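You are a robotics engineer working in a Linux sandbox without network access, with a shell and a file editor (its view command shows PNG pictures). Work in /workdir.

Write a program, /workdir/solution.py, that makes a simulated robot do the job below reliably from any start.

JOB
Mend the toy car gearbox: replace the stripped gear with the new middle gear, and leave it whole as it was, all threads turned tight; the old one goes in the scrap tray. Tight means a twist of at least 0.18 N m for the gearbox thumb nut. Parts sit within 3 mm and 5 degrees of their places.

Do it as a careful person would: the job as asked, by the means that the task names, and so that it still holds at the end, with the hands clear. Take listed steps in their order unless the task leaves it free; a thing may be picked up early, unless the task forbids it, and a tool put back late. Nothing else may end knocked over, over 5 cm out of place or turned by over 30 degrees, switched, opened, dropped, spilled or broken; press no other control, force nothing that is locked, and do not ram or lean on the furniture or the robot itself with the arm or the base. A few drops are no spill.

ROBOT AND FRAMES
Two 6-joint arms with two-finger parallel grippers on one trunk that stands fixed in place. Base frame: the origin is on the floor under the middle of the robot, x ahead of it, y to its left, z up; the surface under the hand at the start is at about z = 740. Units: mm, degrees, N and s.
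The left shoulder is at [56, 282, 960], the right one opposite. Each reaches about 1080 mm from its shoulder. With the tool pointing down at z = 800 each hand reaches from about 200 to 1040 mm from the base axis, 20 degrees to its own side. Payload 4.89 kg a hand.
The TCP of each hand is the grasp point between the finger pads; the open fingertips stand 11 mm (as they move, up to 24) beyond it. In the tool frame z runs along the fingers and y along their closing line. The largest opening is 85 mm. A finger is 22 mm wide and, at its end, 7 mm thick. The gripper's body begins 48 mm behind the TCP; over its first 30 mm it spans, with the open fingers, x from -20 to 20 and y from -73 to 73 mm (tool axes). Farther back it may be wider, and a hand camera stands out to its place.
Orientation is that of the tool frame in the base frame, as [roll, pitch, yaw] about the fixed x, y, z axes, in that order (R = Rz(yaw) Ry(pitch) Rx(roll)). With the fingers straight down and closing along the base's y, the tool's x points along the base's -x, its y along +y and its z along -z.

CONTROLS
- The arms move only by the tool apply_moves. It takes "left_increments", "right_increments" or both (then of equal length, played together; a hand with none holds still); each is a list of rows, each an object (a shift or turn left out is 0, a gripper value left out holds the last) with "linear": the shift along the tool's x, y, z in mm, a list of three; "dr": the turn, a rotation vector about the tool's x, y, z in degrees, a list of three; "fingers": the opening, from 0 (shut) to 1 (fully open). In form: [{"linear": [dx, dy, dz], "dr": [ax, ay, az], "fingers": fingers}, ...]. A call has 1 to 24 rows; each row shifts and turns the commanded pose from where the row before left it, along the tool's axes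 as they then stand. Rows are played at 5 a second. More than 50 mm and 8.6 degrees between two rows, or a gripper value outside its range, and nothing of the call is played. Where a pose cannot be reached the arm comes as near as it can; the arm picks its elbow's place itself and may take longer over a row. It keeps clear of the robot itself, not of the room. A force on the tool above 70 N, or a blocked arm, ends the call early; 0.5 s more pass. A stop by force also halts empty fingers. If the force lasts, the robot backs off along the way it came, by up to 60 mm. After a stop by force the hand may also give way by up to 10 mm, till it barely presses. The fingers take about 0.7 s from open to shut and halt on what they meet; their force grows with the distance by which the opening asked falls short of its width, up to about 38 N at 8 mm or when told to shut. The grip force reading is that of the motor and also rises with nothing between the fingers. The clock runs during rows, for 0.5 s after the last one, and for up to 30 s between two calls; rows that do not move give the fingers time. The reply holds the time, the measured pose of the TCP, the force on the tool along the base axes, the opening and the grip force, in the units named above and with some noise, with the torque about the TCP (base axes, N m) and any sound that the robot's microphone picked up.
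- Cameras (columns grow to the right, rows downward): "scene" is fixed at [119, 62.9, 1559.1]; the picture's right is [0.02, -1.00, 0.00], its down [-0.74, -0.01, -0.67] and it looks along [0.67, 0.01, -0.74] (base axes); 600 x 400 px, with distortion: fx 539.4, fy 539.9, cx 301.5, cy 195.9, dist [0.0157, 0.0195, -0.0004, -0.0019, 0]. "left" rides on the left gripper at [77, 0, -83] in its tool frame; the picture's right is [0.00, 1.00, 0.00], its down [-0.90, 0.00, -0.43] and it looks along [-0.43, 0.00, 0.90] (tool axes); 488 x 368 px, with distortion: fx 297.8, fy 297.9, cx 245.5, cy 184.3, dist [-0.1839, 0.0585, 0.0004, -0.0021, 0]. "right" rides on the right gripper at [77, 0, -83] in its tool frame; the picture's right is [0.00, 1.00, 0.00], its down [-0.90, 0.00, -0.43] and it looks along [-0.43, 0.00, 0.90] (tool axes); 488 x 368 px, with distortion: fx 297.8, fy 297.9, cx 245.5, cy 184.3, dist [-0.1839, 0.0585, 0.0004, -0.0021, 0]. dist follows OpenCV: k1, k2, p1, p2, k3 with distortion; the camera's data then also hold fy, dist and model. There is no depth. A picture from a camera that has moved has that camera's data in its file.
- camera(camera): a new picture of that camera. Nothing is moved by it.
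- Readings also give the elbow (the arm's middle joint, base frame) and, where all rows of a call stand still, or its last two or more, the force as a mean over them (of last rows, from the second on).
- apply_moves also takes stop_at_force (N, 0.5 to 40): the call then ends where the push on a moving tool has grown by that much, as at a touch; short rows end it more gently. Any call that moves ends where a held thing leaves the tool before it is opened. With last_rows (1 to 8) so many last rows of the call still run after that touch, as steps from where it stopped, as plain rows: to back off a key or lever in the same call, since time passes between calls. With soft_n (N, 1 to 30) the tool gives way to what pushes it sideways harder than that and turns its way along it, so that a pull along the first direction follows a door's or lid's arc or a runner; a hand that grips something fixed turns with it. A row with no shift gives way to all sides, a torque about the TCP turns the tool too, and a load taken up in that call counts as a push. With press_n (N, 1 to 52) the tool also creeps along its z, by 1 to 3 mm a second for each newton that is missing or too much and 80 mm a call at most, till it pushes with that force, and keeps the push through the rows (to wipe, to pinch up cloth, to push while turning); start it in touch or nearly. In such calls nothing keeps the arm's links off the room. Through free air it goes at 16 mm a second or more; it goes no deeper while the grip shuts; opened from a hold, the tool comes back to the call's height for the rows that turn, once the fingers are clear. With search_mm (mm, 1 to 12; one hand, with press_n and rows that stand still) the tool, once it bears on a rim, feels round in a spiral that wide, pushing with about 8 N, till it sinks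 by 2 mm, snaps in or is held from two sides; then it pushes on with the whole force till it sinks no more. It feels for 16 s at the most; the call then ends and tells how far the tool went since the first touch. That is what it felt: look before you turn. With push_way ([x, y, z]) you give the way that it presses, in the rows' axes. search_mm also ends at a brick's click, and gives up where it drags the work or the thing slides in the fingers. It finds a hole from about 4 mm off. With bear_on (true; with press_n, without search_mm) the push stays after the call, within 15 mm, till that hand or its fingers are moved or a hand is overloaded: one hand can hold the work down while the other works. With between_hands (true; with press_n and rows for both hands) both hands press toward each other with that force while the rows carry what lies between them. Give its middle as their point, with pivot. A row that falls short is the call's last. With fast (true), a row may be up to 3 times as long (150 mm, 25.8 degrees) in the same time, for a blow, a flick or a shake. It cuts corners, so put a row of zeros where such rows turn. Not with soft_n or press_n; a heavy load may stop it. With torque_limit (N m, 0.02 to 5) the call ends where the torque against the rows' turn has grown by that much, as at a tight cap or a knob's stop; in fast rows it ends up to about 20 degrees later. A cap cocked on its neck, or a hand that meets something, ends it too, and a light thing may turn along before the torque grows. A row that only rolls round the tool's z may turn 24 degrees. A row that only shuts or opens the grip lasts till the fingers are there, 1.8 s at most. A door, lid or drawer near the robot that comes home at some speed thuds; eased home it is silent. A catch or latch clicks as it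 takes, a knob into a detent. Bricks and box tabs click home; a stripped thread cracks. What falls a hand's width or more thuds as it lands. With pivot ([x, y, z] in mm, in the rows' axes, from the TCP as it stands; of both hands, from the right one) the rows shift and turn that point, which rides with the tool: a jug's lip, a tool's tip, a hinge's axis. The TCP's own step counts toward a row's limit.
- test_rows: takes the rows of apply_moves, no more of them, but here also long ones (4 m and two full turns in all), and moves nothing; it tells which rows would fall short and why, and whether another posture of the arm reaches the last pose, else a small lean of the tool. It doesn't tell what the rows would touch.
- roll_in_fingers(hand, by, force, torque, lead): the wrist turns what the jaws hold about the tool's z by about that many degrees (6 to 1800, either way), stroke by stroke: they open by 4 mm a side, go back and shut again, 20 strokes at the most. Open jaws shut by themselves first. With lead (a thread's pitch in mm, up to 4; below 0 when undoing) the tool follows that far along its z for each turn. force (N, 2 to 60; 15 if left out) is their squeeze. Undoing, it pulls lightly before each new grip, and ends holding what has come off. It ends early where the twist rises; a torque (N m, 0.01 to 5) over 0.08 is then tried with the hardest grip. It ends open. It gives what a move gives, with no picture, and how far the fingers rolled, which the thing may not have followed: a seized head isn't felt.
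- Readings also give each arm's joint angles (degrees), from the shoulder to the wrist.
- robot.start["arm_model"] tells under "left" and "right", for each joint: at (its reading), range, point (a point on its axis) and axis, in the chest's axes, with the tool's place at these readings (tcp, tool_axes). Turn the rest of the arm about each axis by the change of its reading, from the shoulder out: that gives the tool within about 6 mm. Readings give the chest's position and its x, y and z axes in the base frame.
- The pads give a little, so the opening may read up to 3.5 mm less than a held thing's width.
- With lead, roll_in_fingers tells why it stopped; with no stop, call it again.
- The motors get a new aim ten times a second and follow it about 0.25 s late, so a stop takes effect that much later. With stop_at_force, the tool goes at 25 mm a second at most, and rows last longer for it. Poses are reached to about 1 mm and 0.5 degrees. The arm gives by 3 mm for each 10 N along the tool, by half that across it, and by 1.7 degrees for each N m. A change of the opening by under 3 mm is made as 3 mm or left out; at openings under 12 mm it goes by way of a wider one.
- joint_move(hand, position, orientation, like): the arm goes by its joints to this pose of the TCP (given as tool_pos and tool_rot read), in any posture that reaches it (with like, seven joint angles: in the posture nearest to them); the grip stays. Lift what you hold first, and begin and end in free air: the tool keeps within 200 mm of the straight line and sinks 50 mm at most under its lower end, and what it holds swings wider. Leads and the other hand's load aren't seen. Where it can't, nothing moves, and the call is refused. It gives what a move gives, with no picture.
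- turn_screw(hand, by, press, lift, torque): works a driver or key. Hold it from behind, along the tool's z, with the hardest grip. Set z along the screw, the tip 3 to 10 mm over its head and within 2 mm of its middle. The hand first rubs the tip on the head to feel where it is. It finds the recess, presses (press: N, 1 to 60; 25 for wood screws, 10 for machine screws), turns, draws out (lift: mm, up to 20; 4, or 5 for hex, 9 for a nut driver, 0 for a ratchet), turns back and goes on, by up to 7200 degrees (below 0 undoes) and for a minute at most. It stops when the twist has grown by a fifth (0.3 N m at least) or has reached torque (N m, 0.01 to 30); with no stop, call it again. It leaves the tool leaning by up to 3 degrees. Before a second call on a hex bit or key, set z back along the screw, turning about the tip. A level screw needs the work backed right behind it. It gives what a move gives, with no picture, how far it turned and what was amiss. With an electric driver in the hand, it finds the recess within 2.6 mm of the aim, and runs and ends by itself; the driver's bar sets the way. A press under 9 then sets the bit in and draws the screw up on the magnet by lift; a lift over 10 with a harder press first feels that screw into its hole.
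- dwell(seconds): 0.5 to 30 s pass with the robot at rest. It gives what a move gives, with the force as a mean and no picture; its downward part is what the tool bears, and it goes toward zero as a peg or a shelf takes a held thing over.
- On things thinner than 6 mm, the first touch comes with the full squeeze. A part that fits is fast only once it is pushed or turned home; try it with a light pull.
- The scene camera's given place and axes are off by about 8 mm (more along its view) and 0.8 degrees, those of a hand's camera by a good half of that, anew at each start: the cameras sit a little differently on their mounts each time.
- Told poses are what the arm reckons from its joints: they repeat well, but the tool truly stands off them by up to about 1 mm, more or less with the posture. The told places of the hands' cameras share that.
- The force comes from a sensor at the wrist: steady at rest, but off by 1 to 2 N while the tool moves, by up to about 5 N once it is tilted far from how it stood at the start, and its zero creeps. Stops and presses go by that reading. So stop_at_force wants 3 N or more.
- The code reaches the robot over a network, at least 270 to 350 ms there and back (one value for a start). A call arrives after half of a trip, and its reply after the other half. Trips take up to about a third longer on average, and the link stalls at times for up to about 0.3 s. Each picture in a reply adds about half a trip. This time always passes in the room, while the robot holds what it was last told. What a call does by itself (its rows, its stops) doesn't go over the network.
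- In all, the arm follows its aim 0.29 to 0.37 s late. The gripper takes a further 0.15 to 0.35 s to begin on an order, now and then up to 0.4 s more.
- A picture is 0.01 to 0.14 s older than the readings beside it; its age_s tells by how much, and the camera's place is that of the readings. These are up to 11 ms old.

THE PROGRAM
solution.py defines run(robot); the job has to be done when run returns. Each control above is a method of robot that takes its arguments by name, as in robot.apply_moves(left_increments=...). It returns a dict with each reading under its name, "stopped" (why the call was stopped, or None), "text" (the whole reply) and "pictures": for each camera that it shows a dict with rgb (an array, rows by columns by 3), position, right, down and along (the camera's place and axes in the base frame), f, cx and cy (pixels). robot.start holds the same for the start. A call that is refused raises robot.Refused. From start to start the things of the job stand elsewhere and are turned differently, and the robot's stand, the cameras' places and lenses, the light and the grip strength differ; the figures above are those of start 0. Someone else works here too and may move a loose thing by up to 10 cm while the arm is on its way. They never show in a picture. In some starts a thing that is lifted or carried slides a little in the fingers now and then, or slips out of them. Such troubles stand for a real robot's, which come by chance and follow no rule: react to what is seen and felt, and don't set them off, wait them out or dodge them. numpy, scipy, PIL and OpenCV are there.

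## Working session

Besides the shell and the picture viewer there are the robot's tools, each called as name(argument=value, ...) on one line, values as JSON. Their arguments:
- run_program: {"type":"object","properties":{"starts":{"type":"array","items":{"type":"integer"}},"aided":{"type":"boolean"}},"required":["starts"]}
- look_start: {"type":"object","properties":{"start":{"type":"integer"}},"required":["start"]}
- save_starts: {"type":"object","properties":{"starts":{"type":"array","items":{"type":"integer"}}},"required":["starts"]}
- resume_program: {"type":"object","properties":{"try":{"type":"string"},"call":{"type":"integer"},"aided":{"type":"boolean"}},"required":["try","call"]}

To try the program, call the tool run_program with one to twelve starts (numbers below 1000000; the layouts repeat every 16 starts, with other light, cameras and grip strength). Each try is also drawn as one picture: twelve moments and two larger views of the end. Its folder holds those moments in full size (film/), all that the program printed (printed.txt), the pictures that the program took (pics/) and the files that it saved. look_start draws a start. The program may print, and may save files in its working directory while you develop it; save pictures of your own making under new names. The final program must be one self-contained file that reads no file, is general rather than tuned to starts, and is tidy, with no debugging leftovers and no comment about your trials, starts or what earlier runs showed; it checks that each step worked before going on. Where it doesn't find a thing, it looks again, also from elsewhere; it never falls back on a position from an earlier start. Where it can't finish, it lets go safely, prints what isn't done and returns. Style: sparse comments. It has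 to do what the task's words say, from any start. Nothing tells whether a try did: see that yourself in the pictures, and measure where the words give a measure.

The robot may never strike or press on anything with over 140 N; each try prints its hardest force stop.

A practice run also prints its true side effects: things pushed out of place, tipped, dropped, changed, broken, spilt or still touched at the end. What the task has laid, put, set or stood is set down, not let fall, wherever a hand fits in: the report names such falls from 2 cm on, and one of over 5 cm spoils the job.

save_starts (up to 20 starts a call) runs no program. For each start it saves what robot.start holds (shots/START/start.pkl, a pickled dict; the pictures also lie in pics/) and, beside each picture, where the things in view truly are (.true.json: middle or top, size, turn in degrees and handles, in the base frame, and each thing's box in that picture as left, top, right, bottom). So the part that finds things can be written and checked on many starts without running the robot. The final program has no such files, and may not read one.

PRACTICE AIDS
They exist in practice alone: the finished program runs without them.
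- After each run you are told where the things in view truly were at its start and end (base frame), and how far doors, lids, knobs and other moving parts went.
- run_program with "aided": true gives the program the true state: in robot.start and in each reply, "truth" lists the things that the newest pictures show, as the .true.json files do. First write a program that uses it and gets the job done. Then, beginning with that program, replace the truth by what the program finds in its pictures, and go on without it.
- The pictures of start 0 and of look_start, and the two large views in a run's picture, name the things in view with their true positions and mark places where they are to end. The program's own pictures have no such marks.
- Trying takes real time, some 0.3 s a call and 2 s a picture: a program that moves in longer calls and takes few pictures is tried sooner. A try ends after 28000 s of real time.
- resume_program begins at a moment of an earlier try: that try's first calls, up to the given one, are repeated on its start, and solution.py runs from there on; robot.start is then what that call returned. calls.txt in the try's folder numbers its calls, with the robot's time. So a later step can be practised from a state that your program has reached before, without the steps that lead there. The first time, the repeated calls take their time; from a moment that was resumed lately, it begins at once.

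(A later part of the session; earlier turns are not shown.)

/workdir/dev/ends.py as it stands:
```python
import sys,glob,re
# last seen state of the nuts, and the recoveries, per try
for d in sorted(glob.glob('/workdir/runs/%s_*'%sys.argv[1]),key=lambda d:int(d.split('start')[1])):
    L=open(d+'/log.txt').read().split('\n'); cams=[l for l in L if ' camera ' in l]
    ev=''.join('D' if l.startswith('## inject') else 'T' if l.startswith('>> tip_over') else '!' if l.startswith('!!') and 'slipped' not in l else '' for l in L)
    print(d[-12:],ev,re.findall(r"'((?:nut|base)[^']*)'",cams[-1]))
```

```bash
cd /workdir && cat src/d_models.py src/e_fit.py src/f_bench.py
```

```text
# ---------------------------------------------------------------- what the things look like

@dataclass
class Edge:
    """An outline that runs anticlockwise round something that is strong in one shade."""
    points: np.ndarray
    tangents: np.ndarray
    shade: str
    top: float
    bottom: float

    @staticmethod
    def along(corners, shade, top, bottom=None, spacing=1.5):
        ring = np.vstack([corners, corners[:1]])
        run = np.r_[0, np.cumsum(apart(ring[1:], ring[:-1]))]
        marks = np.linspace(0, run[-1], int(round(run[-1] / spacing)), endpoint=False)
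        before, points, after = (np.stack([np.interp(marks + d, run, c, period=run[-1]) for c in ring.T], -1)
                                 for d in (-0.3, 0, 0.3))
        return Edge(points, (after - before) / apart(after, before)[:, None], shade, top, top if bottom is None else bottom)

    def seen_from(self, eye):
        """Points and tangents of the silhouette: a wall that faces the eye ends at its bottom."""
        d = eye[:2] - self.points
        facing = d[:, 0] * self.tangents[:, 1] > d[:, 1] * self.tangents[:, 0]
        return at(self.points, np.where(facing, self.bottom, self.top)), at(self.tangents, 0)


@dataclass
class Model:
    edges: list
    patches: list  # (colour, weight, height, points): where a colour is expected; weight < 0 where it is not
    period: float = 360.0  # the turn after which it looks the same; 0 if it is round
    motor: tuple = ()  # heights at which the motor hides what is behind it


def circle(radius, centre=(0, 0), n=24):
    return np.array(centre) + radius * way(np.arange(n) * 360 / n)


def oblong(length, width, corner=0.1):
    return np.vstack([np.array([sx * (length / 2 - corner), sy * (width / 2 - corner)]) + corner * way(np.arange(0, 91, 15) + 90 * k)
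                      for k, (sx, sy) in enumerate([(1, 1), (-1, 1), (-1, -1), (1, -1)])])


def border(length, width, spacing):
    return Edge.along(oblong(length, width), '', 0, spacing=spacing).points


def grid(xs, ys):
    return np.stack(np.meshgrid(xs, ys, indexing='ij'), -1).reshape(-1, 2)


def toothed(count, flank, phase=0.0):
    """A gear's outline; flank holds (radius, half width) from root to tip."""
    side = [(r, np.degrees(half / r)) for r, half in flank]
    tooth = [(r, -a) for r, a in side] + side[::-1]
    return np.array([r * way(a + phase + 360 * k / count) for k in range(count) for r, a in tooth])


STUDS = np.array([[0, 40.0], [0, -40.0]])
FIRST_PIN, MIDDLE_PIN, DRIVE_PIN, MOTOR = (np.array([x, 0.0]) for x in (-25, 13, 51, -63))
WHEEL_FLANK = [(25.5, 1.9), (28, 1.3), (30, 0.5)]
PINION_FLANK = [(7.5, 1.3), (10, 1.3), (12, 0.4)]
TOOTH = 360 / 28


def wheel(shade):
    return Edge.along(toothed(28, WHEEL_FLANK), shade, 8)


def pinion(shade):
    return Edge.along(toothed(10, PINION_FLANK, phase=18), shade, 20)


def bore(shade, top, centre=(0, 0), radius=3.0):
    return Edge.along(circle(radius, centre)[::-1], shade, top, spacing=0.8)


def nut_edges(top, centre=(0, 0)):
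    return [Edge.along(circle(12.3, centre), 'yellow', top), bore('yellow', top, centre)]


def case(top):
    return Edge.along(oblong(178, 104, 4), 'dark', top, 0, spacing=2.5)


def rings(*radii):
    return np.vstack([circle(radius, n=16) for radius in radii])


def gear_patches(colour):
    return [(colour, 1, 4, rings(16, 23, 27)), (colour, -1, 4, rings(32, 36))]


def case_patches(top):
    return [('dark', 1, top, grid([-82, -35, 25, 82], [-45, -30, 30, 45])), ('dark', -1, top, border(192, 118, 25))]


HUB = ('red', 1, 55, circle(7, DRIVE_PIN, 6))
CLOSED_BOX = Model([case(45), *nut_edges(62, STUDS[0]), *nut_edges(62, STUDS[1])],
                   [('yellow', 1.5, 58, np.vstack([circle(7, stud, 5) for stud in STUDS])), HUB, *case_patches(45)],
                   motor=(55, 70, 85, 99))
COVERED_BOX = Model([case(45), bore('red', 56, DRIVE_PIN)], [HUB, *case_patches(45)], motor=CLOSED_BOX.motor)
OPEN_BOX = Model([case(6)], [('blue', 1, 16, FIRST_PIN + 20 * way(np.arange(90, 271, 20))), *case_patches(6)])
COVER = Model([case(39), *(bore('white', 39, stud, 3.5) for stud in STUDS)],
              [('dark', 1, 39, grid([-20, 20, 70], [-15, 15])), *case_patches(39)], motor=(49, 64, 79, 93))
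NUT = Model(nut_edges(17), [('yellow', 1, 10, rings(7, 11)), ('yellow', -1, 10, rings(16, 20))], 0)
NUT_MIDDLE = 11.5 * UP
OVERTURNED_NUT = Model([Edge.along(circle(12.3), 'yellow', 11), bore('yellow', 17)], NUT.patches, 0)
LYING_NUT = Model([], [('yellow', weight, z, grid(xs, ys)) for weight, z, xs, ys in (  # on its side, its foot toward -x
    (1, 12.4, [-4, 0, 4], [-11, -6, 6, 11]), (1, 21, [-4, 4], [-7, 0, 7]), (-2, 14, [-12, -9, 9, 12], [-12, -9, 9, 12]),
    (0.6, 14, [-10, -8], [-3, 3]), (-0.6, 14, [8, 10], [-3, 3]))])
NEW_GEAR, OLD_GEAR = (Model([wheel(c), pinion(c), bore(c, 20)], gear_patches(c), 180) for c in ('white', 'khaki'))
DRIVE_GEAR = Model([wheel('red'), bore('red', 28)], gear_patches('red'), TOOTH)
TRAY = Model([Edge.along(oblong(105, 130, 10), 'grey', 22, spacing=3)],
             [('plain', 1, 20, border(88, 113, 20)), ('white', -0.3, 4, border(60, 80, 40)),
              ('wood', 1.5, 14, border(126, 151, 18))], 180)
FAR_GEAR = Model([], [('white', 1, 8, rings(17, 23)), ('white', -1, 8, rings(37)), ('wood', 1, 4, rings(40))])
FAR_BOX = Model([], [('yellow', 1.5, 58, STUDS), ('red', 1, 53, DRIVE_PIN[None]), ('dark', 1, 45, grid([-28, 25, 75], [-25, 25])),
                     ('dark', -1, 22, border(215, 140, 25))])
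LEAFLET_HEIGHT, LEAFLET_LEAN, LEAFLET_WIDTH = 265.0, 0.51, 420.0
LEAFLET = Model([], [(colour, weight, z, grid(xs, [(z or -24) * LEAFLET_LEAN])) for colour, weight, z, xs in (
    ('wood', 1, 0, np.linspace(-200, 200, 13)), ('paper', 1, 12, np.linspace(-200, 200, 14)), ('paper', -0.3, 12, [-224, 224]),
    ('dark', 1, 60, [-175, -150, -125, 35, 55, 80, 125, 150, 180]), ('paper', 0.6, 104, np.linspace(-200, 200, 10)),
    ('blue', 0.3, 184, [-60, -35]), ('red', 0.3, 180, [140, 165]))])


# ---------------------------------------------------------------- finding things

def colour_map(views, colour, points):
    """From -1 (not this colour) to 1 at each point; near 0 where no view shows it."""
    total, count = 0.0, 0.2
    for view in views:
        value, seen = view.sample(view.colours[colour], view.project(points))
        total, count = total + (2 * value - 1) * seen, count + seen
    return total / count


def search(views, model, middle, span, cell, yaws, z=TABLE, allowed=None):
    """The flat pose within span of middle whose patches match best, and its score (1 at most)."""
    n = np.ceil(np.broadcast_to(span, 2) / cell).astype(int)
    pad = int(max(apart(points, (0, 0)).max() for *_, points in model.patches) / cell) + 2
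    cells = np.stack(np.meshgrid(*(middle[k] + cell * np.arange(-n[k] - pad, n[k] + pad + 1) for k in (0, 1)), indexing='ij'), -1)
    maps = {key: colour_map(views, key[0], at(cells, z + key[1])).astype(np.float32)
            for key in {(colour, height) for colour, _, height, _ in model.patches}}
    places = cells[pad:-pad, pad:-pad]
    barred = 0 if allowed is None else 9 * ~allowed[cells_of(places)]
    found = None, -np.inf
    for yaw in yaws:
        score = np.zeros(places.shape[:2], np.float32)
        for colour, weight, height, points in model.patches:
            for i, j in np.round(points @ turned(UP * yaw)[:2, :2].T / cell).astype(int) + pad:
                score += maps[colour, height][i:i + score.shape[0], j:j + score.shape[1]] * (weight / len(points))
        score = ndimage.uniform_filter(score, 3) / sum(abs(patch[1]) for patch in model.patches) - barred
        peak = np.unravel_index(score.argmax(), score.shape)
        if score[peak] > found[1]:
            found = Pose.flat(places[peak], yaw, z), float(score[peak])
    return found


def nudged(pose, change, frame=None):
    """The pose shifted along and turned about the axes of frame, which by default stands upright at its origin."""
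    frame = frame or Pose(pose.origin, np.eye(3))
    local, turn = frame.inverse() @ pose, turned(change[..., 3:6])
    return Pose(frame.place(change[..., :3] + turn @ local.origin), frame.axes @ turn @ local.axes)


def spread(x=0, y=0, z=0, roll=0, pitch=0, yaw=0):
    """All combinations of these changes."""
    return np.stack(np.meshgrid(x, y, z, roll, pitch, yaw), -1).reshape(-1, 6).astype(float)


def steps(half, step):
    return np.arange(-half, half + 1e-6, step)


def best(measure, views, model, pose, changes, frame=None):
    """Of the changed poses, the one that does best by the measure, and its score."""
    poses = nudged(pose, changes, frame)
    scores = measure(views, model, pose, poses)
    return Pose(poses.origin[scores.argmax()], poses.axes[scores.argmax()]), scores.max()


def likeness(views, model, _, poses):
    """How well the patches match."""
    return sum(weight * colour_map(views, colour, poses.place(at(points, height))).mean(1)
               for colour, weight, height, points in model.patches) / sum(abs(patch[1]) for patch in model.patches)


def contrast(views, model, middle, poses):
    """How strongly the outline stands out, for poses near the middle one."""
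    scores = 0.0
    for view in views:
        for shade, points, tangents in outline(view, model, middle):
            outward = across(view, middle, points, tangents)[1] * 1.3
            pixels = view.project(poses.place(points))
            (inside, a), (outside, b) = (view.sample(view.shades[shade], pixels + k * outward) for k in (-1, 1))
            scores = scores + (np.tanh((inside - outside) / 25) * a * b).sum(1)
    return scores


def outline(view, model, pose):
    eye = pose.inverse().place(view.camera()[0])
    found = []
    for edge in model.edges:
        points, tangents = edge.seen_from(eye)
        shown = np.ones(len(points), bool)
        for height in model.motor:
            sight = points + (eye - points) * ((height - points[:, 2:]) / (eye[2] - points[:, 2:]))
            shown &= apart(sight, MOTOR) > 21
        found.append((edge.shade, points[shown], tangents[shown]))
    return found


def across(view, pose, points, tangents):
    """Pixels of outline points and the outward directions there."""
    pixels = view.project(pose.place(points))
    dx, dy = (view.project(pose.place(points + 0.2 * tangents)) - pixels).T
    return pixels, np.stack([-dy, dx], -1) / np.maximum(np.hypot(dx, dy), 1e-9)[:, None]


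def edges_near(view, model, pose, reach):
    """For each visible outline point: the point, its outward direction, the pixel of its edge and that edge's weight."""
    offsets = np.arange(-reach - 1.5, reach + 1.6, 0.5)
    found = []
    for shade, points, tangents in outline(view, model, pose):
        pixels, outward = across(view, pose, points, tangents)
        values, seen = view.sample(view.shades[shade], pixels[:, None] + outward[:, None] * offsets[:, None])
        drop = values[:, :-4] - values[:, 4:]
        peak = (drop * np.exp(-0.5 * (offsets[2:-2] / reach) ** 2))[:, 1:-1].argmax(1) + 1
        a, b, c = (drop[np.arange(len(drop)), peak + k] for k in (-1, 0, 1))
        offset = offsets[peak + 2] + 0.5 * np.clip((a - c) / np.minimum(2 * (a - 2 * b + c), -1e-6), -1, 1)
        parts = points, outward, pixels + outward * offset[:, None], ramp(b, 4, 22)
        found.append([part[seen.all(1)] for part in parts])
    return [np.concatenate(parts) for parts in zip(*found)]


def fit(views, model, pose, freedom=(20, 20, 0, 0, 0, 20), frame=None, reaches=(2.5, 2), mount=(0,) * 6):
    """Pull the model's outline onto the pictures' edges. freedom and mount tell how far the pose and the camera's mount
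    may be off. Returns the pose and the share of the visible outline that fits, in the direction where that is least."""
    sigma = np.array([*freedom, *mount], float)
    free, x = np.flatnonzero(sigma), np.zeros(12)
    hand, given, share = views[0].hand, views[0].hand.mount, 0.0
    for reach in reaches:
        found = [edges_near(view, model, nudged(pose, x, frame), reach) for view in views]
        strength = np.concatenate([f[3] for f in found])
        if len(strength) < 20:
            return pose, 0.0

        def misses(x):
            moved, nudge = nudged(pose, x, frame), given + x[6:] - hand.mount
            return np.concatenate([((view.project(moved.place(points), nudge) - pixels) * outward).sum(1)
                                   for view, (points, outward, pixels, _) in zip(views, found)])

        slopes = np.stack([(misses(x + 0.01 * np.eye(12)[k]) - misses(x)) / 0.01 for k in free], 1)
        for scale in (reach, reach / 2, reach / 4):
            miss = misses(x)
            weighted = slopes.T * (0.3 * strength / (1 + (miss / scale) ** 2) ** 2)
            x[free] -= np.linalg.solve(weighted @ slopes + np.diag(sigma[free] ** -2), weighted @ miss + x[free] / sigma[free] ** 2)
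        shifts, good = slopes[:, :2], strength * (abs(misses(x)) < 1.1)
        share = np.linalg.eigvals(np.linalg.solve(shifts.T @ shifts + np.eye(2), shifts.T * good @ shifts)).real.min()
        hand.mount = given + x[6:]
    return nudged(pose, x, frame), float(share)


def refine(views, model, pose):
    """Fit a level pose that is known to a few mm."""
    if model.edges[0].shade in ('dark', 'grey'):
        return fit(views, model, pose, reaches=(8, 5, 3, 2))
    spins = steps(TOOTH / 2, TOOTH / 8) if model.period else 0
    pose = best(contrast, views, model, pose, spread(steps(3, 0.75), steps(3, 0.75), yaw=spins))[0]
    if model.period > TOOTH:
        pose = fit(views, model, pose, reaches=(2,))[0]
        pose = best(contrast, views, model, pose, spread(yaw=np.arange(-7, 7) * TOOTH))[0]
    return fit(views, model, pose, (20, 20, 0, 0, 0, 20 if model.period else 0))


def tumble(views, model, pose):
    """Let a level pose rise, sink and lean till the patches match best."""
    five = steps(2, 1)
    changes = spread(2 * five, 2 * five, 4 * five, 9 * five, 9 * five, steps(4, 4) if model.period == 360 else 0)
    for scale in (1, 1, 0.5, 0.25):
        pose, score = best(likeness, views, model, pose, changes * scale)
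    return pose, score


def fallen_nut(views, near, rival):
    """The pose of a nut that lies on its top, or on its side if that matches about as well as the rival score."""
    overturned, share = refine(views, OVERTURNED_NUT, Pose.flat(near, 0))
    if share > 0.52:
        return overturned @ Pose(17 * UP, turned([0, 180, 0]))
    lying, score = max((search(views, LYING_NUT, near, 12, 1, np.arange(0, 360, 6), z) for z in (TABLE, TABLE + 45)),
                       key=lambda hit: hit[1])
    if score > rival - 0.04:
        return lying @ Pose(12.4 * UP, turned([0, 90, 0])) @ Pose(-NUT_MIDDLE, np.eye(3))
    return None

# ---------------------------------------------------------------- the table and what stands on it

@dataclass(eq=False)
class Part:
    name: str
    model: Model
    blocks: list  # (outline, height) of its bulk; the first is its footprint
    handle: tuple = (0, 0, 0)  # where the TCP goes, in its own frame
    width: float = 0.0  # between the pads
    opening: float = FULL_GAP
    turns: tuple = (0,)  # the tool's yaws, against its own, at which it is taken
    liked: tuple = None  # the tool's yaw to try after a failed grip, and its period
    pose: Pose = None
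    grip: Pose = None  # its pose in the tool's frame while it is held
    first_grip: Pose = None  # the same when it was lifted
    seat: np.ndarray = None  # its place in the gearbox
    seated: bool = False
    astray: bool = False  # not known to lie level where pose says
    undone: float = 0.0  # a nut's turn from its seat

    @property
    def footprint(self):
        outline = self.blocks[0][0]
        return np.vstack([Edge.along(outline * k, '', 0, spacing=8).points for k in (1, 0.75, 0.5, 0.25)])

    @property
    def corners(self):
        return np.vstack([at(outline, z) for outline, height in self.blocks[:1] for z in (0, height)])

    def grip_at(self, turn):
        return Pose(np.array(self.handle, float), down(turn)).inverse()

    def held_by(self, hand):
        """Its pose in the tool's frame, once the shutting fingers have centred it."""
        grip = hand.pose.inverse() @ self.pose
        grip.origin[1] -= grip.place(self.handle)[1]
        return grip


CELL = 4.0
CELLS = np.stack(np.meshgrid(np.arange(100, 1200, CELL), np.arange(-700, 700, CELL), indexing='ij'), -1)
CLUTTER_HEIGHT = 80.0
CAMERA_AND_BODY = np.vstack([at(grid([55, 78, 100], [-22, 0, 22]), -58), at(grid([-20, 20], [-73, -45, 0, 45, 73]), -48),
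                             at(grid([-65], [-25, 25]), -85), at(circle(48, n=12), -90)])


def cells_of(points):
    index = np.round((points[..., :2] - CELLS[0, 0]) / CELL).astype(int)
    return tuple(np.moveaxis(np.clip(index, 0, np.array(CELLS.shape[:2]) - 1), -1, 0))


def covered(pose, outline, margin=0.0):
    mask = np.zeros(CELLS.shape[:2], np.uint8)
    cv2.fillConvexPoly(mask, np.stack(cells_of(pose.place(at(outline, 0)))[::-1], -1).astype(np.int32), 1)
    return ndimage.distance_transform_edt(mask == 0) * CELL <= margin if margin else mask > 0


class Bench:
    """Where the table is bare and how high things stand on it."""

    def __init__(self, views, parts, leaflet):
        self.parts = parts
        wood, seen = np.zeros((2, *CELLS.shape[:2]))
        for view in views:
            value, shown = view.sample(view.colours['wood'], view.project(at(CELLS, TABLE)))
            wood, seen = wood + value * shown, seen + shown
        movable = np.any([covered(part.pose, part.blocks[0][0], 18) for part in parts if part.pose], 0)
        self.bare = (wood > 0.45 * seen) | movable
        self.fixed = np.where((wood > 0.7) | movable, TABLE, TABLE + CLUTTER_HEIGHT)
        if leaflet:
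            x, y, _ = np.moveaxis(leaflet.inverse().place(at(CELLS, TABLE)), -1, 0)
            under = (abs(x) < LEAFLET_WIDTH / 2 + 14) & (y > -10) & (y < 205)
            self.fixed[under] = TABLE + np.minimum((y[under] + 10) / LEAFLET_LEAN, LEAFLET_HEIGHT)
            self.bare &= ~under

    def standing(self, without=()):
        return [part for part in self.parts if part.pose and not part.grip and part not in without]

    def heights(self, without=()):
        heights = self.fixed.copy()
        for part in self.standing(without):
            for outline, height in part.blocks:
                mask = covered(part.pose, outline)
                heights[mask] = np.maximum(heights[mask], part.pose.origin[2] + height)
        return ndimage.maximum_filter(heights, 3)

    def lowest(self, hand, stops, gaps, without=()):
        """For each (point, yaw), the TCP height at which hand, arm or load would touch something."""
        heights = self.heights(without)
        shape = [CAMERA_AND_BODY, *(link for gap in np.atleast_1d(gaps) for link in finger_links(gap))]
        if hand.load:
            shape.append(hand.load.grip.place(at(hand.load.footprint, 0)))
        shape, lows = np.vstack(shape), []
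        for point, yaw in stops:
            tool = hand.pose_at(point, yaw)
            points = np.vstack([tool.place(shape), hand.underside(tool)[1]])
            lows.append(point[2] + (heights[cells_of(points)] - points[:, 2]).max())
        return np.array(lows)

    def reach_limits(self, hand):
        """How far out the hand can go in each direction before its elbow sinks onto something tall."""
        tops, limits = ndimage.maximum_filter(self.fixed, 5), []
        for direction in DIRECTIONS:
            for radius in range(924, 700, -6):
                upper = hand.underside(Pose(at(hand.base + radius * way(direction), TABLE + 30), down(0)))[0]
                if (upper[:, 2] - tops[cells_of(upper)]).min() > 12:
                    break
            limits.append(radius)
        return ndimage.minimum_filter1d(limits, 3)

    def room(self, without=()):
        """Distance from each cell to the nearest thing or edge."""
        free = self.bare.copy()
        for part in self.standing(without):
            free &= ~covered(part.pose, part.blocks[0][0])
        return ndimage.distance_transform_edt(free) * CELL

    def places_for(self, part):
        """The cells where the part can be, leaving out where its twin is."""
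        places = self.bare.copy()
        for other in self.standing([part]):
            if other.model is part.model:
                places &= apart(CELLS, other.pose.origin) > 16
        return places
```

```bash
cd /workdir && cat src/y_hooks.py src/z_debug.py; python3 dev/ends.py 041
```

```text
# ======== development hooks (not part of the final program)
import random
INJECT = @INJECT@
def _p(p): return '(%.1f %.1f %.1f y%.1f t%.1f)' % (*p.origin, p.yaw, p.tilt) if p is not None else None
_names = {id(v): k for k, v in list(globals().items()) if isinstance(v, Model)}
def _hook(name, show):
    f = globals()[name]
    def g(*a, **k):
        r = f(*a, **k); SPY.note('   ', name, show(a, k, r)); return r
    globals()[name] = g
_hook('fit', lambda a, k, r: '%s %s -> %s share %.2f' % (_names.get(id(a[1])), _p(a[2]), _p(r[0]), r[1]))
_hook('search', lambda a, k, r: '%s -> %s score %.2f' % (_names.get(id(a[1])), _p(r[0]), r[1]))
_hook('tumble', lambda a, k, r: '%s %s -> %s score %.2f' % (_names.get(id(a[1])), _p(a[2]), _p(r[0]), r[1]))
def _method(name):
    f = getattr(Job, name)
    def g(self, *a, **k):
        tag = name + ' ' + ' '.join(getattr(x, 'name', '') for x in a if hasattr(x, 'name'))
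        SPY.note('>>', tag); old, SPY.tag = SPY.tag, ('calib' if name == 'calibrate' else tag); SPY.job = self
        try:
            r = f(self, *a, **k)
            if name == 'touch_down': SPY.note('    above %.1f' % r)
            return r
        except (Setback, Trouble) as e:
            if not getattr(e, 'told', 0): SPY.note('!!', name, repr(e)); e.told = 1
            raise
        finally: SPY.tag = old
    setattr(Job, name, g)
for _n in ('survey', 'calibrate', 'look_about', 'inspect', 'take_hold', 'lift', 'set_aside', 'unscrew', 'run_down', 'tighten', 'scrap', 'put_in', 'install', 'let_go', 'touch_down', 'tidy', 'put_back', 'tip_over', 'recover'):
    if hasattr(Job, _n): _method(_n)
_lk = Hand.look
def _lk2(self):
    v = _lk(self); SPY.shots[-1].update(mount=self.mount.copy(), calibrated=self.calibrated)
    if self.load: SPY.shots[-1].update(held=self.load.name, grip=(self.load.grip.origin.copy(), self.load.grip.axes.copy()))
    if hasattr(SPY, 'job'): SPY.shots[-1].update(parts=[(p.name, p.pose and (p.pose.origin.copy(), p.pose.axes.copy()), p.seated, p.astray) for p in SPY.job.parts])
    return v
Hand.look = _lk2
_tr = Job.travel
def _tr2(self, hand, *a, **k):
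    SPY.carry = hand if hand.load else None
    try: return _tr(self, hand, *a, **k)
    finally: SPY.carry = None
Job.travel = _tr2


# ======== development wrapper (not part of the final program)
import pickle, time, traceback
class _Spy:
    def __init__(s, robot):
        s.r = robot; s.start = robot.start; s.Refused = robot.Refused; s.shots = []; s.last = robot.start; s.n = 0; s.truth = robot.start.get('truth'); s.tag = ''
        s.log = open('log.txt', 'w'); s.carry = None; s.drops = {}; s.rng = random.Random(int(np.sum(robot.start['pictures']['left']['rgb'], dtype=np.int64)) + @SEED@ if robot.start.get('pictures') else 0)
        for c in robot.start.get('pictures') or ():
            s.shots.append(dict(n=0, tag='start', cam=c, pic=robot.start['pictures'][c], truth=robot.start.get('truth'), read={k: v for k, v in robot.start.items() if k not in ('pictures', 'truth', 'text')}))
    def key(s): return id(s.carry.load), s.job.new.seated
    def near_box(s, rows):
        p, r, out = s.carry.aim, s.carry.aim_axes, []
        for k, row in enumerate(rows[:22]):
            p = p + r @ np.array(row.get('linear', [0, 0, 0])); r = r @ turned(np.array(row.get('dr', [0, 0, 0])))
            x, y, _ = s.job.box.pose.inverse().place((Pose(p, r) @ s.carry.load.grip).origin); m = 60 if s.carry.load.name == 'cover' else 20
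            if abs(x) < 89 + m and abs(y) < 52 + m: out.append(k)
        return out or [0]
    def note(s, *a):
        print(*a, file=s.log); s.log.flush()
    def camera(s, camera):
        r = s.r.camera(camera=camera); s.n += 1; s.truth = r.get('truth')
        s.shots.append(dict(n=s.n, tag=s.tag, cam=camera, pic=r['pictures'][camera], truth=r.get('truth'), read={k: v for k, v in s.last.items() if k not in ('pictures', 'truth', 'text')}))
        s.note(s.n, 'camera', camera, ['%s %d %d %d y%d t%d' % (t['name'].replace('gearbox ', '').replace('thumb ', '')[:5], *t['centre'], t['yaw'], t.get('tilt') or 0) for t in (s.truth or []) if 'centre' in t and any(k in t['name'] for k in ('base', 'dle gear', 'ped gear', 've gear', 'nut', 'cover', 'tray'))])
        return r
    def apply_moves(s, **kw):
        h = 'left' if 'left_increments' in kw else 'right'
        rows = kw[h + '_increments']; drop = s.carry and '@PART@' in s.carry.load.name and not s.tag.startswith('tip_over') and len(rows) > 4 and s.drops.get(s.key(), 0) < 1 and s.rng.random() < INJECT / 4
        if s.carry and s.carry.load.name == 'cover' and '@PART@' in 'cover':
            drop = False
            if s.drops.get(s.key(), 0) < 1 and s.rng.random() < INJECT / 4:
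                s.drops[s.key()] = 1; s.note('## inject cover slide'); s.n += 1
                s.r.apply_moves(**{h + '_increments': [{'fingers': 41 / 85}, {'fingers': 0}, {}]})
        if drop:
            k = s.rng.randrange(0, min(len(rows) - 1, 22)) if s.rng.random() < 0.4 else s.rng.choice(s.near_box(rows)); s.drops[s.key()] = 1
            cut = [dict(x) for x in (rows + [{}] * 4)[:k + 3]]; cut[k]['fingers'] = (s.carry.gap + 4) / 85; kw = {**kw, h + '_increments': cut}
            s.note('## inject', s.carry.load.name, k, len(rows))
        r = s.r.apply_moves(**kw); s.n += 1
        if drop:
            r = dict(s.r.apply_moves(**{h + '_increments': [{'fingers': 0}, {}]})); s.n += 1; r['stopped'] = 'injected drop'
        s.last = r
        j = lambda k: ' '.join(str(v) for v in r[h + k])
        extra = [x for x in r['text'].split('\n') if not x.startswith(('left_', 'right_', 'time', 'chest', 'left joints', 'right joints', 'stopped'))]
        s.note(s.n, h[0].upper(), r['time'], len(kw[h + '_increments']), 'P', j('_tool_pos'), 'R', j('_tool_rot'), 'F', j('_mean force' if h + '_mean force' in r else '_wrist_force'), 'T', j('_ft_torque'), 'gap', r[h + '_finger_gap'], r[h + '_grasp_force'], (r['stopped'] or '')[:260], extra or '')
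        return r
    def __getattr__(s, k): return getattr(s.r, k)
_run = run
def run(robot):
    spy = _Spy(robot); globals()['SPY'] = spy
    try: _run(spy)
    except Exception: traceback.print_exc(); print(traceback.format_exc())
    finally: pickle.dump(spy.shots, open('shots.pkl', 'wb'))
041_start102 DTTTTTTDDD ['base 695 -127 766 y-104 t0', 'nut 656 -119 793 y52 t0', 'nut 733 -138 793 y-116 t0']
041_start104 DD!!!!!!!!!!! ['base 555 -160 766 y-101 t0', 'nut 426 -184 751 y-80 t44', 'nut 653 -173 748 y51 t0']
041_start112 DT!T!T!T!T!T!TDTTTTTTTTDD ['base 814 2 766 y-132 t0', 'nut 783 28 793 y26 t180', 'nut 843 -25 793 y-160 t0']
041_start113 DTTDTTT!TTTDD ['base 631 -187 766 y-112 t0', 'nut 593 -172 793 y-80 t0', 'nut 667 -203 793 y-111 t0']
041_start114 DDDTTD ['base 670 38 766 y-176 t0', 'nut 667 78 793 y165 t0', 'nut 672 -2 793 y-118 t0']
041_start115 DTTTTTTTDDTDTTTT ['base 736 19 766 y45 t0', 'nut 765 -9 793 y-116 t0', 'nut 709 48 793 y55 t0']
041_start123 DDTTTTTTTTDDTTTTTTTT!TT ['base 649 -222 766 y-140 t0', 'nut 623 -192 793 y-82 t0', 'nut 674 -253 793 y81 t0']
041_start209 DD!DTTD ['base 630 -186 766 y-113 t0', 'nut 593 -172 793 y-131 t0', 'nut 667 -203 793 y102 t0']
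```

```bash
cd /workdir && sed -n 252,275p src/g_job.py; cat dev/trace.py; python3 dev/trace.py 041_start123 '## inject' 2 140 | cut -c1-200
```

```text
    def lose_hold(self, hand, part):
        hand.release(part.opening + 8)
        part.liked = hand.yaw + 60, 180
        screwed = [nut for nut in self.nuts if nut.seated and nut.undone < THREAD - 360]
        if not (part in screwed or part is self.cover and screwed):
            part.seated, part.astray = False, True
        raise Setback(f'the fingers did not get hold of the {part.name}')

    def lift(self, hand, part):
        part.grip = part.first_grip = part.held_by(hand)
        part.seated, hand.load = False, part
        if part is self.cover:
            self.box.model = OPEN_BOX
        clear = self.bench.lowest(hand, [(hand.aim, hand.yaw)], hand.gap)[0] + CLEARANCE
        if hand.go((at(hand.aim, max(clear, hand.aim[2] + 8)), hand.yaw), step=6):
            raise Trouble(f'the {part.name} does not come up')
        hand.lean = np.zeros(3)

    def let_go(self, hand):
        part = hand.unload()
        part.astray = False
        hand.release(part.opening)

    def bring(self, hand, target, above):
import sys,re
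# trace.py RUN PATTERN NTH COUNT : compact log after the NTH match
L=open('/workdir/runs/%s/log.txt'%sys.argv[1]).read().split('\n'); i=[k for k,l in enumerate(L) if re.search(sys.argv[2],l)][int(sys.argv[3])]
last=None; n=0; tag=''
for l in L[i:]:
    if l.startswith('>>'): tag=l
    if ' camera ' in l:
        s=' '.join(re.findall(r"'((?:base|%s)[^']*)'"%(sys.argv[5] if len(sys.argv)>5 else 'nut'),l))
        if s==last: continue
        last=s; l=l.split()[0]+' CAM '+s
    elif l.startswith('    search') and 'LYING' not in l or l.startswith('    fit'): continue
    elif re.match(r'\d+ [LR] ',l):
        if 'look_about' in tag or 'inspect' in tag: continue
        m=re.match(r'(\d+) (.) \S+ (\d+) P (.*) R (.*) F (.*) T .* gap (\S+) \S+ (.{0,18})',l); l='%s %s n%s P %s R %s F %s g%s %s'%m.groups()
    elif l.startswith(('>> tidy','>> inspect','>> recover')): continue
    print(l[:150]); n+=1
    if n>=int(sys.argv[4]): break
## inject thumb nut 3 10
413 R n6 P 711.3 -243.7 836.4 R -179.7 0.2 151.5 F -0.47 1.01 -0.08 g0.0 injected drop 
!! put_in Setback('the thumb nut slipped out of the fingers')
414 R n3 P 711.2 -243.7 836.4 R -179.7 0.2 151.5 F -0.46 1.02 -0.08 g39.9  
415 R n4 P 711.1 -243.6 878.3 R 179.9 0.2 151.5 F -0.4 0.8 -0.8 g39.9  
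417 CAM 
>> look_about right thumb nut
>> take_hold right thumb nut
424 R n12 P 743.6 -243.7 812.2 R -179.9 0.2 131.6 F -0.4 -0.1 1.0 g52.1  
425 R n3 P 743.6 -243.7 812.3 R -179.9 0.2 131.5 F -0.4 0.17 0.89 g52.1  
426 R n8 P 743.3 -243.6 783.7 R -179.8 -0.3 131.5 F -0.77 0.54 0.94 g52.1  
427 R n2 P 744.4 -243.2 783.8 R -179.8 -0.3 131.5 F -1.3 1.2 1.3 g52.1  
428 R n2 P 744.4 -243.3 783.9 R -179.8 -0.3 131.5 F -1.1 1.5 1.4 g52.1  
429 R n2 P 744.4 -243.2 783.9 R -179.9 0.2 131.5 F -0.1 1.2 1.2 g52.1  
430 R n8 P 743.8 -243.5 765.7 R -179.9 0.2 131.5 F -0.56 1.38 1.29 g52.1  
431 R n3 P 743.8 -243.3 765.8 R 179.9 0.2 131.5 F -0.34 1.22 1.0 g25.6  
>> lift right thumb nut
432 R n7 P 743.5 -243.2 798.4 R 179.9 0.2 131.5 F -0.3 0.2 0.2 g25.6  
>> set_aside right
433 R n12 P 811.1 -172.1 779.3 R 179.6 -0.1 131.5 F -1.4 1.5 -0.2 g24.8  
>> touch_down right
434 R n12 P 811.9 -172.6 765.5 R 179.6 0.0 131.5 F -0.1 0.9 1.3 g24.8 stopped in row 11 
    above -0.3
>> let_go right
435 R n3 P 811.9 -172.6 765.5 R 179.6 -0.1 131.5 F -0.35 0.88 0.35 g40.3  
436 R n4 P 812.0 -172.6 807.2 R 179.6 -0.1 131.5 F -0.1 0.7 0.7 g40.3  
>> look_about right thumb nut
>> put_in thumb nut
>> take_hold right thumb nut
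445 R n17 P 806.9 -167.3 811.7 R -179.8 0.2 131.4 F -1.2 0.3 1.4 g39.9  
447 R n3 P 807.0 -167.4 811.9 R -179.9 0.2 131.5 F -1.06 0.48 1.15 g39.9  
448 R n8 P 806.9 -167.7 784.2 R -179.9 0.2 131.5 F -0.53 1.07 0.75 g39.9  
449 R n2 P 806.3 -167.1 784.1 R -179.9 0.2 131.5 F 0.4 0.3 1.1 g39.9  
450 R n2 P 807.0 -167.8 784.1 R 179.9 -0.2 131.5 F -0.1 1.2 1.1 g39.9  
451 R n7 P 806.8 -167.6 770.3 R 179.9 -0.2 131.5 F -0.16 0.99 0.6 g39.9  
452 R n3 P 806.8 -167.5 770.4 R 179.9 -0.2 131.5 F -0.14 0.92 0.66 g24.8  
>> lift right thumb nut
453 R n4 P 806.7 -167.4 783.2 R 179.9 -0.2 131.5 F -0.5 0.9 0.2 g24.8  
454 R n17 P 680.4 -250.3 835.9 R -180.0 0.1 133.0 F -0.3 0.3 0.0 g24.8  
456 R n2 P 678.9 -249.2 835.9 R -180.0 0.1 133.0 F -0.2 0.3 0.1 g24.8  
457 R n2 P 679.5 -249.7 835.7 R -180.0 0.0 132.5 F -0.6 0.4 0.7 g24.8  
458 R n2 P 679.5 -249.6 835.8 R -180.0 0.1 132.5 F -0.8 0.5 0.4 g24.8  
>> touch_down right
459 R n12 P 679.5 -249.5 821.4 R 179.9 0.0 132.5 F -0.5 0.2 1.7 g24.8 stopped in row 10 
    above -0.8
460 R n6 P 679.6 -249.5 821.4 R 179.9 0.0 132.5 F -2.21 -0.15 7.85 g24.8  
>> run_down right thumb nut
461 R n15 P 679.3 -249.5 820.0 R -179.9 0.2 -8.4 F -0.76 0.95 0.87 g34.0  
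462 R n4 P 679.4 -249.4 820.1 R -179.9 0.2 -8.5 F -0.92 1.33 3.43 g24.8  
463 R n14 P 679.3 -249.8 819.6 R -179.9 0.1 15.5 F -0.6 0.8 0.9 g24.8  
464 R n19 P 679.4 -249.7 819.8 R 179.9 0.1 -8.5 F -0.26 0.85 0.2 g34.0  
465 R n4 P 679.5 -249.7 819.9 R -180.0 0.1 -8.6 F -0.71 0.7 2.47 g26.0  
466 R n14 P 679.6 -249.6 818.6 R -180.0 0.0 15.2 F -0.8 -0.2 3.9 g26.0  
467 R n19 P 679.8 -249.6 818.8 R 179.8 0.1 -8.9 F -0.31 0.89 1.09 g34.9  
468 R n4 P 679.8 -249.6 818.9 R 179.8 0.1 -8.9 F -0.56 0.96 3.64 g25.6  
469 R n14 P 679.5 -249.7 818.0 R 179.8 -0.1 15.1 F 0.0 -0.2 3.5 g25.6  
470 R n20 P 678.7 -249.8 817.8 R -180.0 0.1 -8.5 F -0.55 0.65 0.67 g34.4  
471 R n4 P 678.8 -249.7 817.9 R -180.0 0.1 -8.5 F -0.89 0.98 3.51 g24.8  
472 R n14 P 678.8 -249.9 816.8 R 180.0 0.1 15.6 F -1.9 2.1 1.2 g24.8  
473 R n19 P 679.1 -250.0 817.3 R 179.9 0.1 -8.5 F 0.06 0.46 0.54 g34.0  
474 R n4 P 679.1 -249.9 817.3 R 179.9 0.1 -8.5 F -0.99 0.72 4.67 g26.0  
475 R n14 P 678.7 -249.7 816.4 R 179.9 -0.1 15.0 F 0.2 0.5 4.1 g26.0  
476 R n20 P 679.2 -249.8 816.4 R -180.0 0.2 -8.7 F -0.52 0.69 0.78 g34.9  
477 R n4 P 679.4 -249.7 816.5 R 180.0 0.2 -8.8 F -1.59 0.62 4.74 g25.6  
478 R n14 P 679.1 -249.6 815.7 R -180.0 0.0 15.2 F 0.0 -0.1 4.2 g25.6  
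479 R n20 P 679.4 -249.9 815.6 R -179.9 0.1 -8.6 F -0.17 0.63 0.73 g34.4  
480 R n4 P 679.4 -249.8 815.6 R -179.9 0.1 -8.6 F -1.03 0.53 5.13 g24.8  
481 R n2 P 679.3 -250.0 815.4 R -179.9 0.1 -52.1 F -1.9 0.8 5.6 g24.8  
482 R n24 P 679.0 -249.7 815.2 R -179.9 0.1 -153.5 F -0.7 0.4 1.0 g24.8 stopped in row 23 
>> tighten right thumb nut
483 R n5 P 678.9 -249.7 816.2 R -179.9 0.1 -152.8 F 0.0 0.51 -0.14 g34.0  
484 R n4 P 679.0 -249.7 816.2 R -179.9 0.1 -152.8 F -2.77 -0.1 10.4 g24.8  
485 R n2 P 679.2 -249.5 816.1 R -179.6 0.2 -160.2 F -3.0 0.1 12.0 g24.8  
486 R n2 P 679.5 -249.5 816.0 R -179.6 0.1 -168.1 F -3.1 0.3 11.8 g24.8  
487 R n3 P 679.6 -249.4 816.1 R -179.6 0.1 -168.4 F -2.3 0.6 7.5 g24.8  
488 R n3 P 679.6 -249.5 816.1 R -179.6 0.1 -168.4 F -0.37 0.96 0.98 g39.9  
489 R n4 P 679.4 -249.7 855.6 R 180.0 -0.2 -168.9 F -1.1 1.9 0.7 g39.9  
>> put_in thumb nut
>> take_hold right thumb nut
492 R n11 P 579.0 -146.2 811.9 R -180.0 0.0 -75.8 F -1.0 0.7 0.3 g39.7  
494 R n3 P 579.7 -148.9 811.6 R -180.0 0.0 -75.8 F -0.84 0.39 0.95 g39.7  
495 R n8 P 579.5 -148.6 784.2 R -180.0 0.0 -75.8 F -0.48 1.04 1.16 g39.7  
496 R n2 P 581.0 -148.5 784.3 R 180.0 0.0 -75.3 F -0.7 1.2 0.8 g39.7  
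497 R n2 P 579.5 -148.8 784.1 R 180.0 0.0 -75.3 F -0.6 0.9 0.6 g39.7  
498 R n2 P 579.6 -148.8 784.1 R 180.0 0.0 -75.8 F 0.0 0.6 0.1 g39.7  
499 R n7 P 580.2 -149.3 770.5 R 180.0 0.0 -75.8 F -0.62 0.79 0.46 g39.7  
500 R n3 P 580.2 -149.3 770.6 R 180.0 0.0 -75.8 F -0.63 0.8 0.72 g25.2  
>> lift right thumb nut
501 R n4 P 580.0 -149.2 783.2 R 180.0 0.0 -75.8 F -0.6 0.4 0.7 g25.2  
## inject thumb nut 9 11
503 R n12 P 627.1 -190.0 836.7 R -180.0 0.2 -87.4 F -0.88 -0.17 0.49 g0.0 injected drop 
!! put_in Setback('the thumb nut slipped out of the fingers')
504 R n3 P 627.1 -190.0 836.7 R -180.0 0.2 -87.4 F -0.9 -0.14 0.5 g39.9  
505 R n4 P 626.5 -189.8 878.3 R -179.9 0.2 -87.4 F -0.5 0.0 1.2 g39.9  
507 CAM base 653 -220 766 y-138 t0 nut 544 -130 748 y2 t180 nut 679 -250 793 y84 t0
>> look_about right thumb nut
>> tip_over thumb nut
>> take_hold right thumb nut
520 R n10 P 542.1 -137.1 805.5 R 179.8 -0.1 -102.8 F 0.2 0.8 1.0 g52.5  
521 R n3 P 542.1 -137.2 805.6 R 179.8 -0.1 -102.7 F 0.29 0.65 1.0 g52.5  
522 R n8 P 542.5 -137.0 778.2 R 179.8 -0.1 -102.7 F -0.87 0.62 1.23 g52.5  
523 R n2 P 541.6 -136.5 778.2 R 179.8 -0.1 -102.7 F 0.3 1.3 0.9 g52.5  
524 R n2 P 542.6 -136.8 778.3 R 179.8 -0.1 -102.7 F -1.1 0.8 1.0 g52.5  
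525 R n2 P 541.6 -136.5 778.2 R -179.7 -0.2 -103.2 F -0.7 0.9 0.0 g52.5  
526 R n8 P 541.2 -136.8 760.9 R -179.8 -0.2 -103.2 F -0.41 -0.1 1.85 g52.5 stopped in row 8 (
527 R n3 P 541.3 -136.6 764.3 R -179.9 0.0 -103.1 F -2.94 0.6 8.03 g24.8  
>> lift right thumb nut
528 R n5 P 541.4 -136.5 783.5 R -179.9 -0.1 -103.1 F -0.1 1.1 0.4 g24.8  
529 R n24 P 533.0 -146.7 793.0 R -180.0 0.1 97.3 F -0.2 0.5 0.5 g24.8  
530 R n4 P 531.4 -148.6 794.7 R -180.0 0.1 75.6 F -0.3 0.1 0.1 g24.8  
531 R n21 P 531.9 -148.2 764.5 R 179.8 0.2 75.2 F -0.5 -0.2 0.5 g24.8 stopped in row 18 
>> let_go right
532 R n3 P 531.9 -148.2 764.5 R 179.7 0.2 75.2 F -0.34 -0.31 0.29 g39.7  
533 R n4 P 532.1 -148.3 806.5 R 179.7 0.1 75.2 F -0.5 0.3 0.7 g39.7  
>> look_about right thumb nut
535 CAM base 653 -220 766 y-138 t0 nut 530 -156 748 y-177 t180 nut 679 -250 793 y84 t0
>> tip_over thumb nut
>> take_hold right thumb nut
540 R n7 P 529.3 -155.9 805.4 R 179.9 0.1 -74.9 F -0.2 1.1 0.7 g52.1  
541 R n3 P 529.3 -155.9 805.5 R -180.0 0.1 -74.8 F -0.3 0.96 0.52 g52.1  
542 R n8 P 529.8 -155.3 777.6 R -180.0 0.1 -74.8 F -0.23 0.94 1.05 g52.1  
543 R n2 P 529.8 -155.3 777.7 R 180.0 0.1 -75.3 F -0.7 1.1 1.5 g52.1  
544 R n2 P 529.9 -156.4 777.9 R 180.0 0.1 -75.3 F 0.1 0.7 0.9 g52.1  
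545 R n2 P 529.9 -156.3 777.9 R -180.0 0.1 -74.8 F 0.0 0.9 0.6 g52.1  
546 R n8 P 530.2 -156.2 760.9 R -180.0 0.0 -74.8 F -0.93 0.24 2.61 g52.1  
547 R n3 P 530.6 -156.2 764.0 R 180.0 -0.1 -74.8 F -1.04 0.4 9.43 g25.2  
>> lift right thumb nut
548 R n5 P 529.8 -155.9 783.1 R 180.0 -0.1 -74.8 F -0.9 0.9 0.9 g25.2  
549 R n24 P 531.5 -148.5 793.5 R -179.8 0.0 113.5 F 0.0 1.2 0.7 g25.2  
550 R n2 P 531.6 -148.6 793.4 R -179.8 0.0 105.7 F 0.1 0.5 0.4 g25.2  
551 R n21 P 531.6 -148.7 764.0 R -179.8 0.0 105.7 F -0.1 0.9 2.2 g25.2 stopped in row 17 
>> let_go right
552 R n3 P 531.6 -148.7 764.0 R -179.8 0.0 105.7 F -0.25 1.06 1.35 g39.9  
553 R n4 P 531.7 -148.8 806.5 R -180.0 0.0 105.7 F -1.0 -0.1 0.0 g40.3  
>> look_about right thumb nut
555 CAM base 653 -220 766 y-138 t0 nut 531 -150 748 y2 t180 nut 679 -250 793 y84 t0
>> tip_over thumb nut
>> take_hold right thumb nut
560 R n7 P 531.4 -149.2 806.8 R 179.9 -0.1 -74.4 F 0.5 0.8 0.8 g52.5  
561 R n3 P 531.5 -149.3 805.6 R 179.9 -0.1 -74.4 F 0.52 0.93 0.75 g52.5  
```

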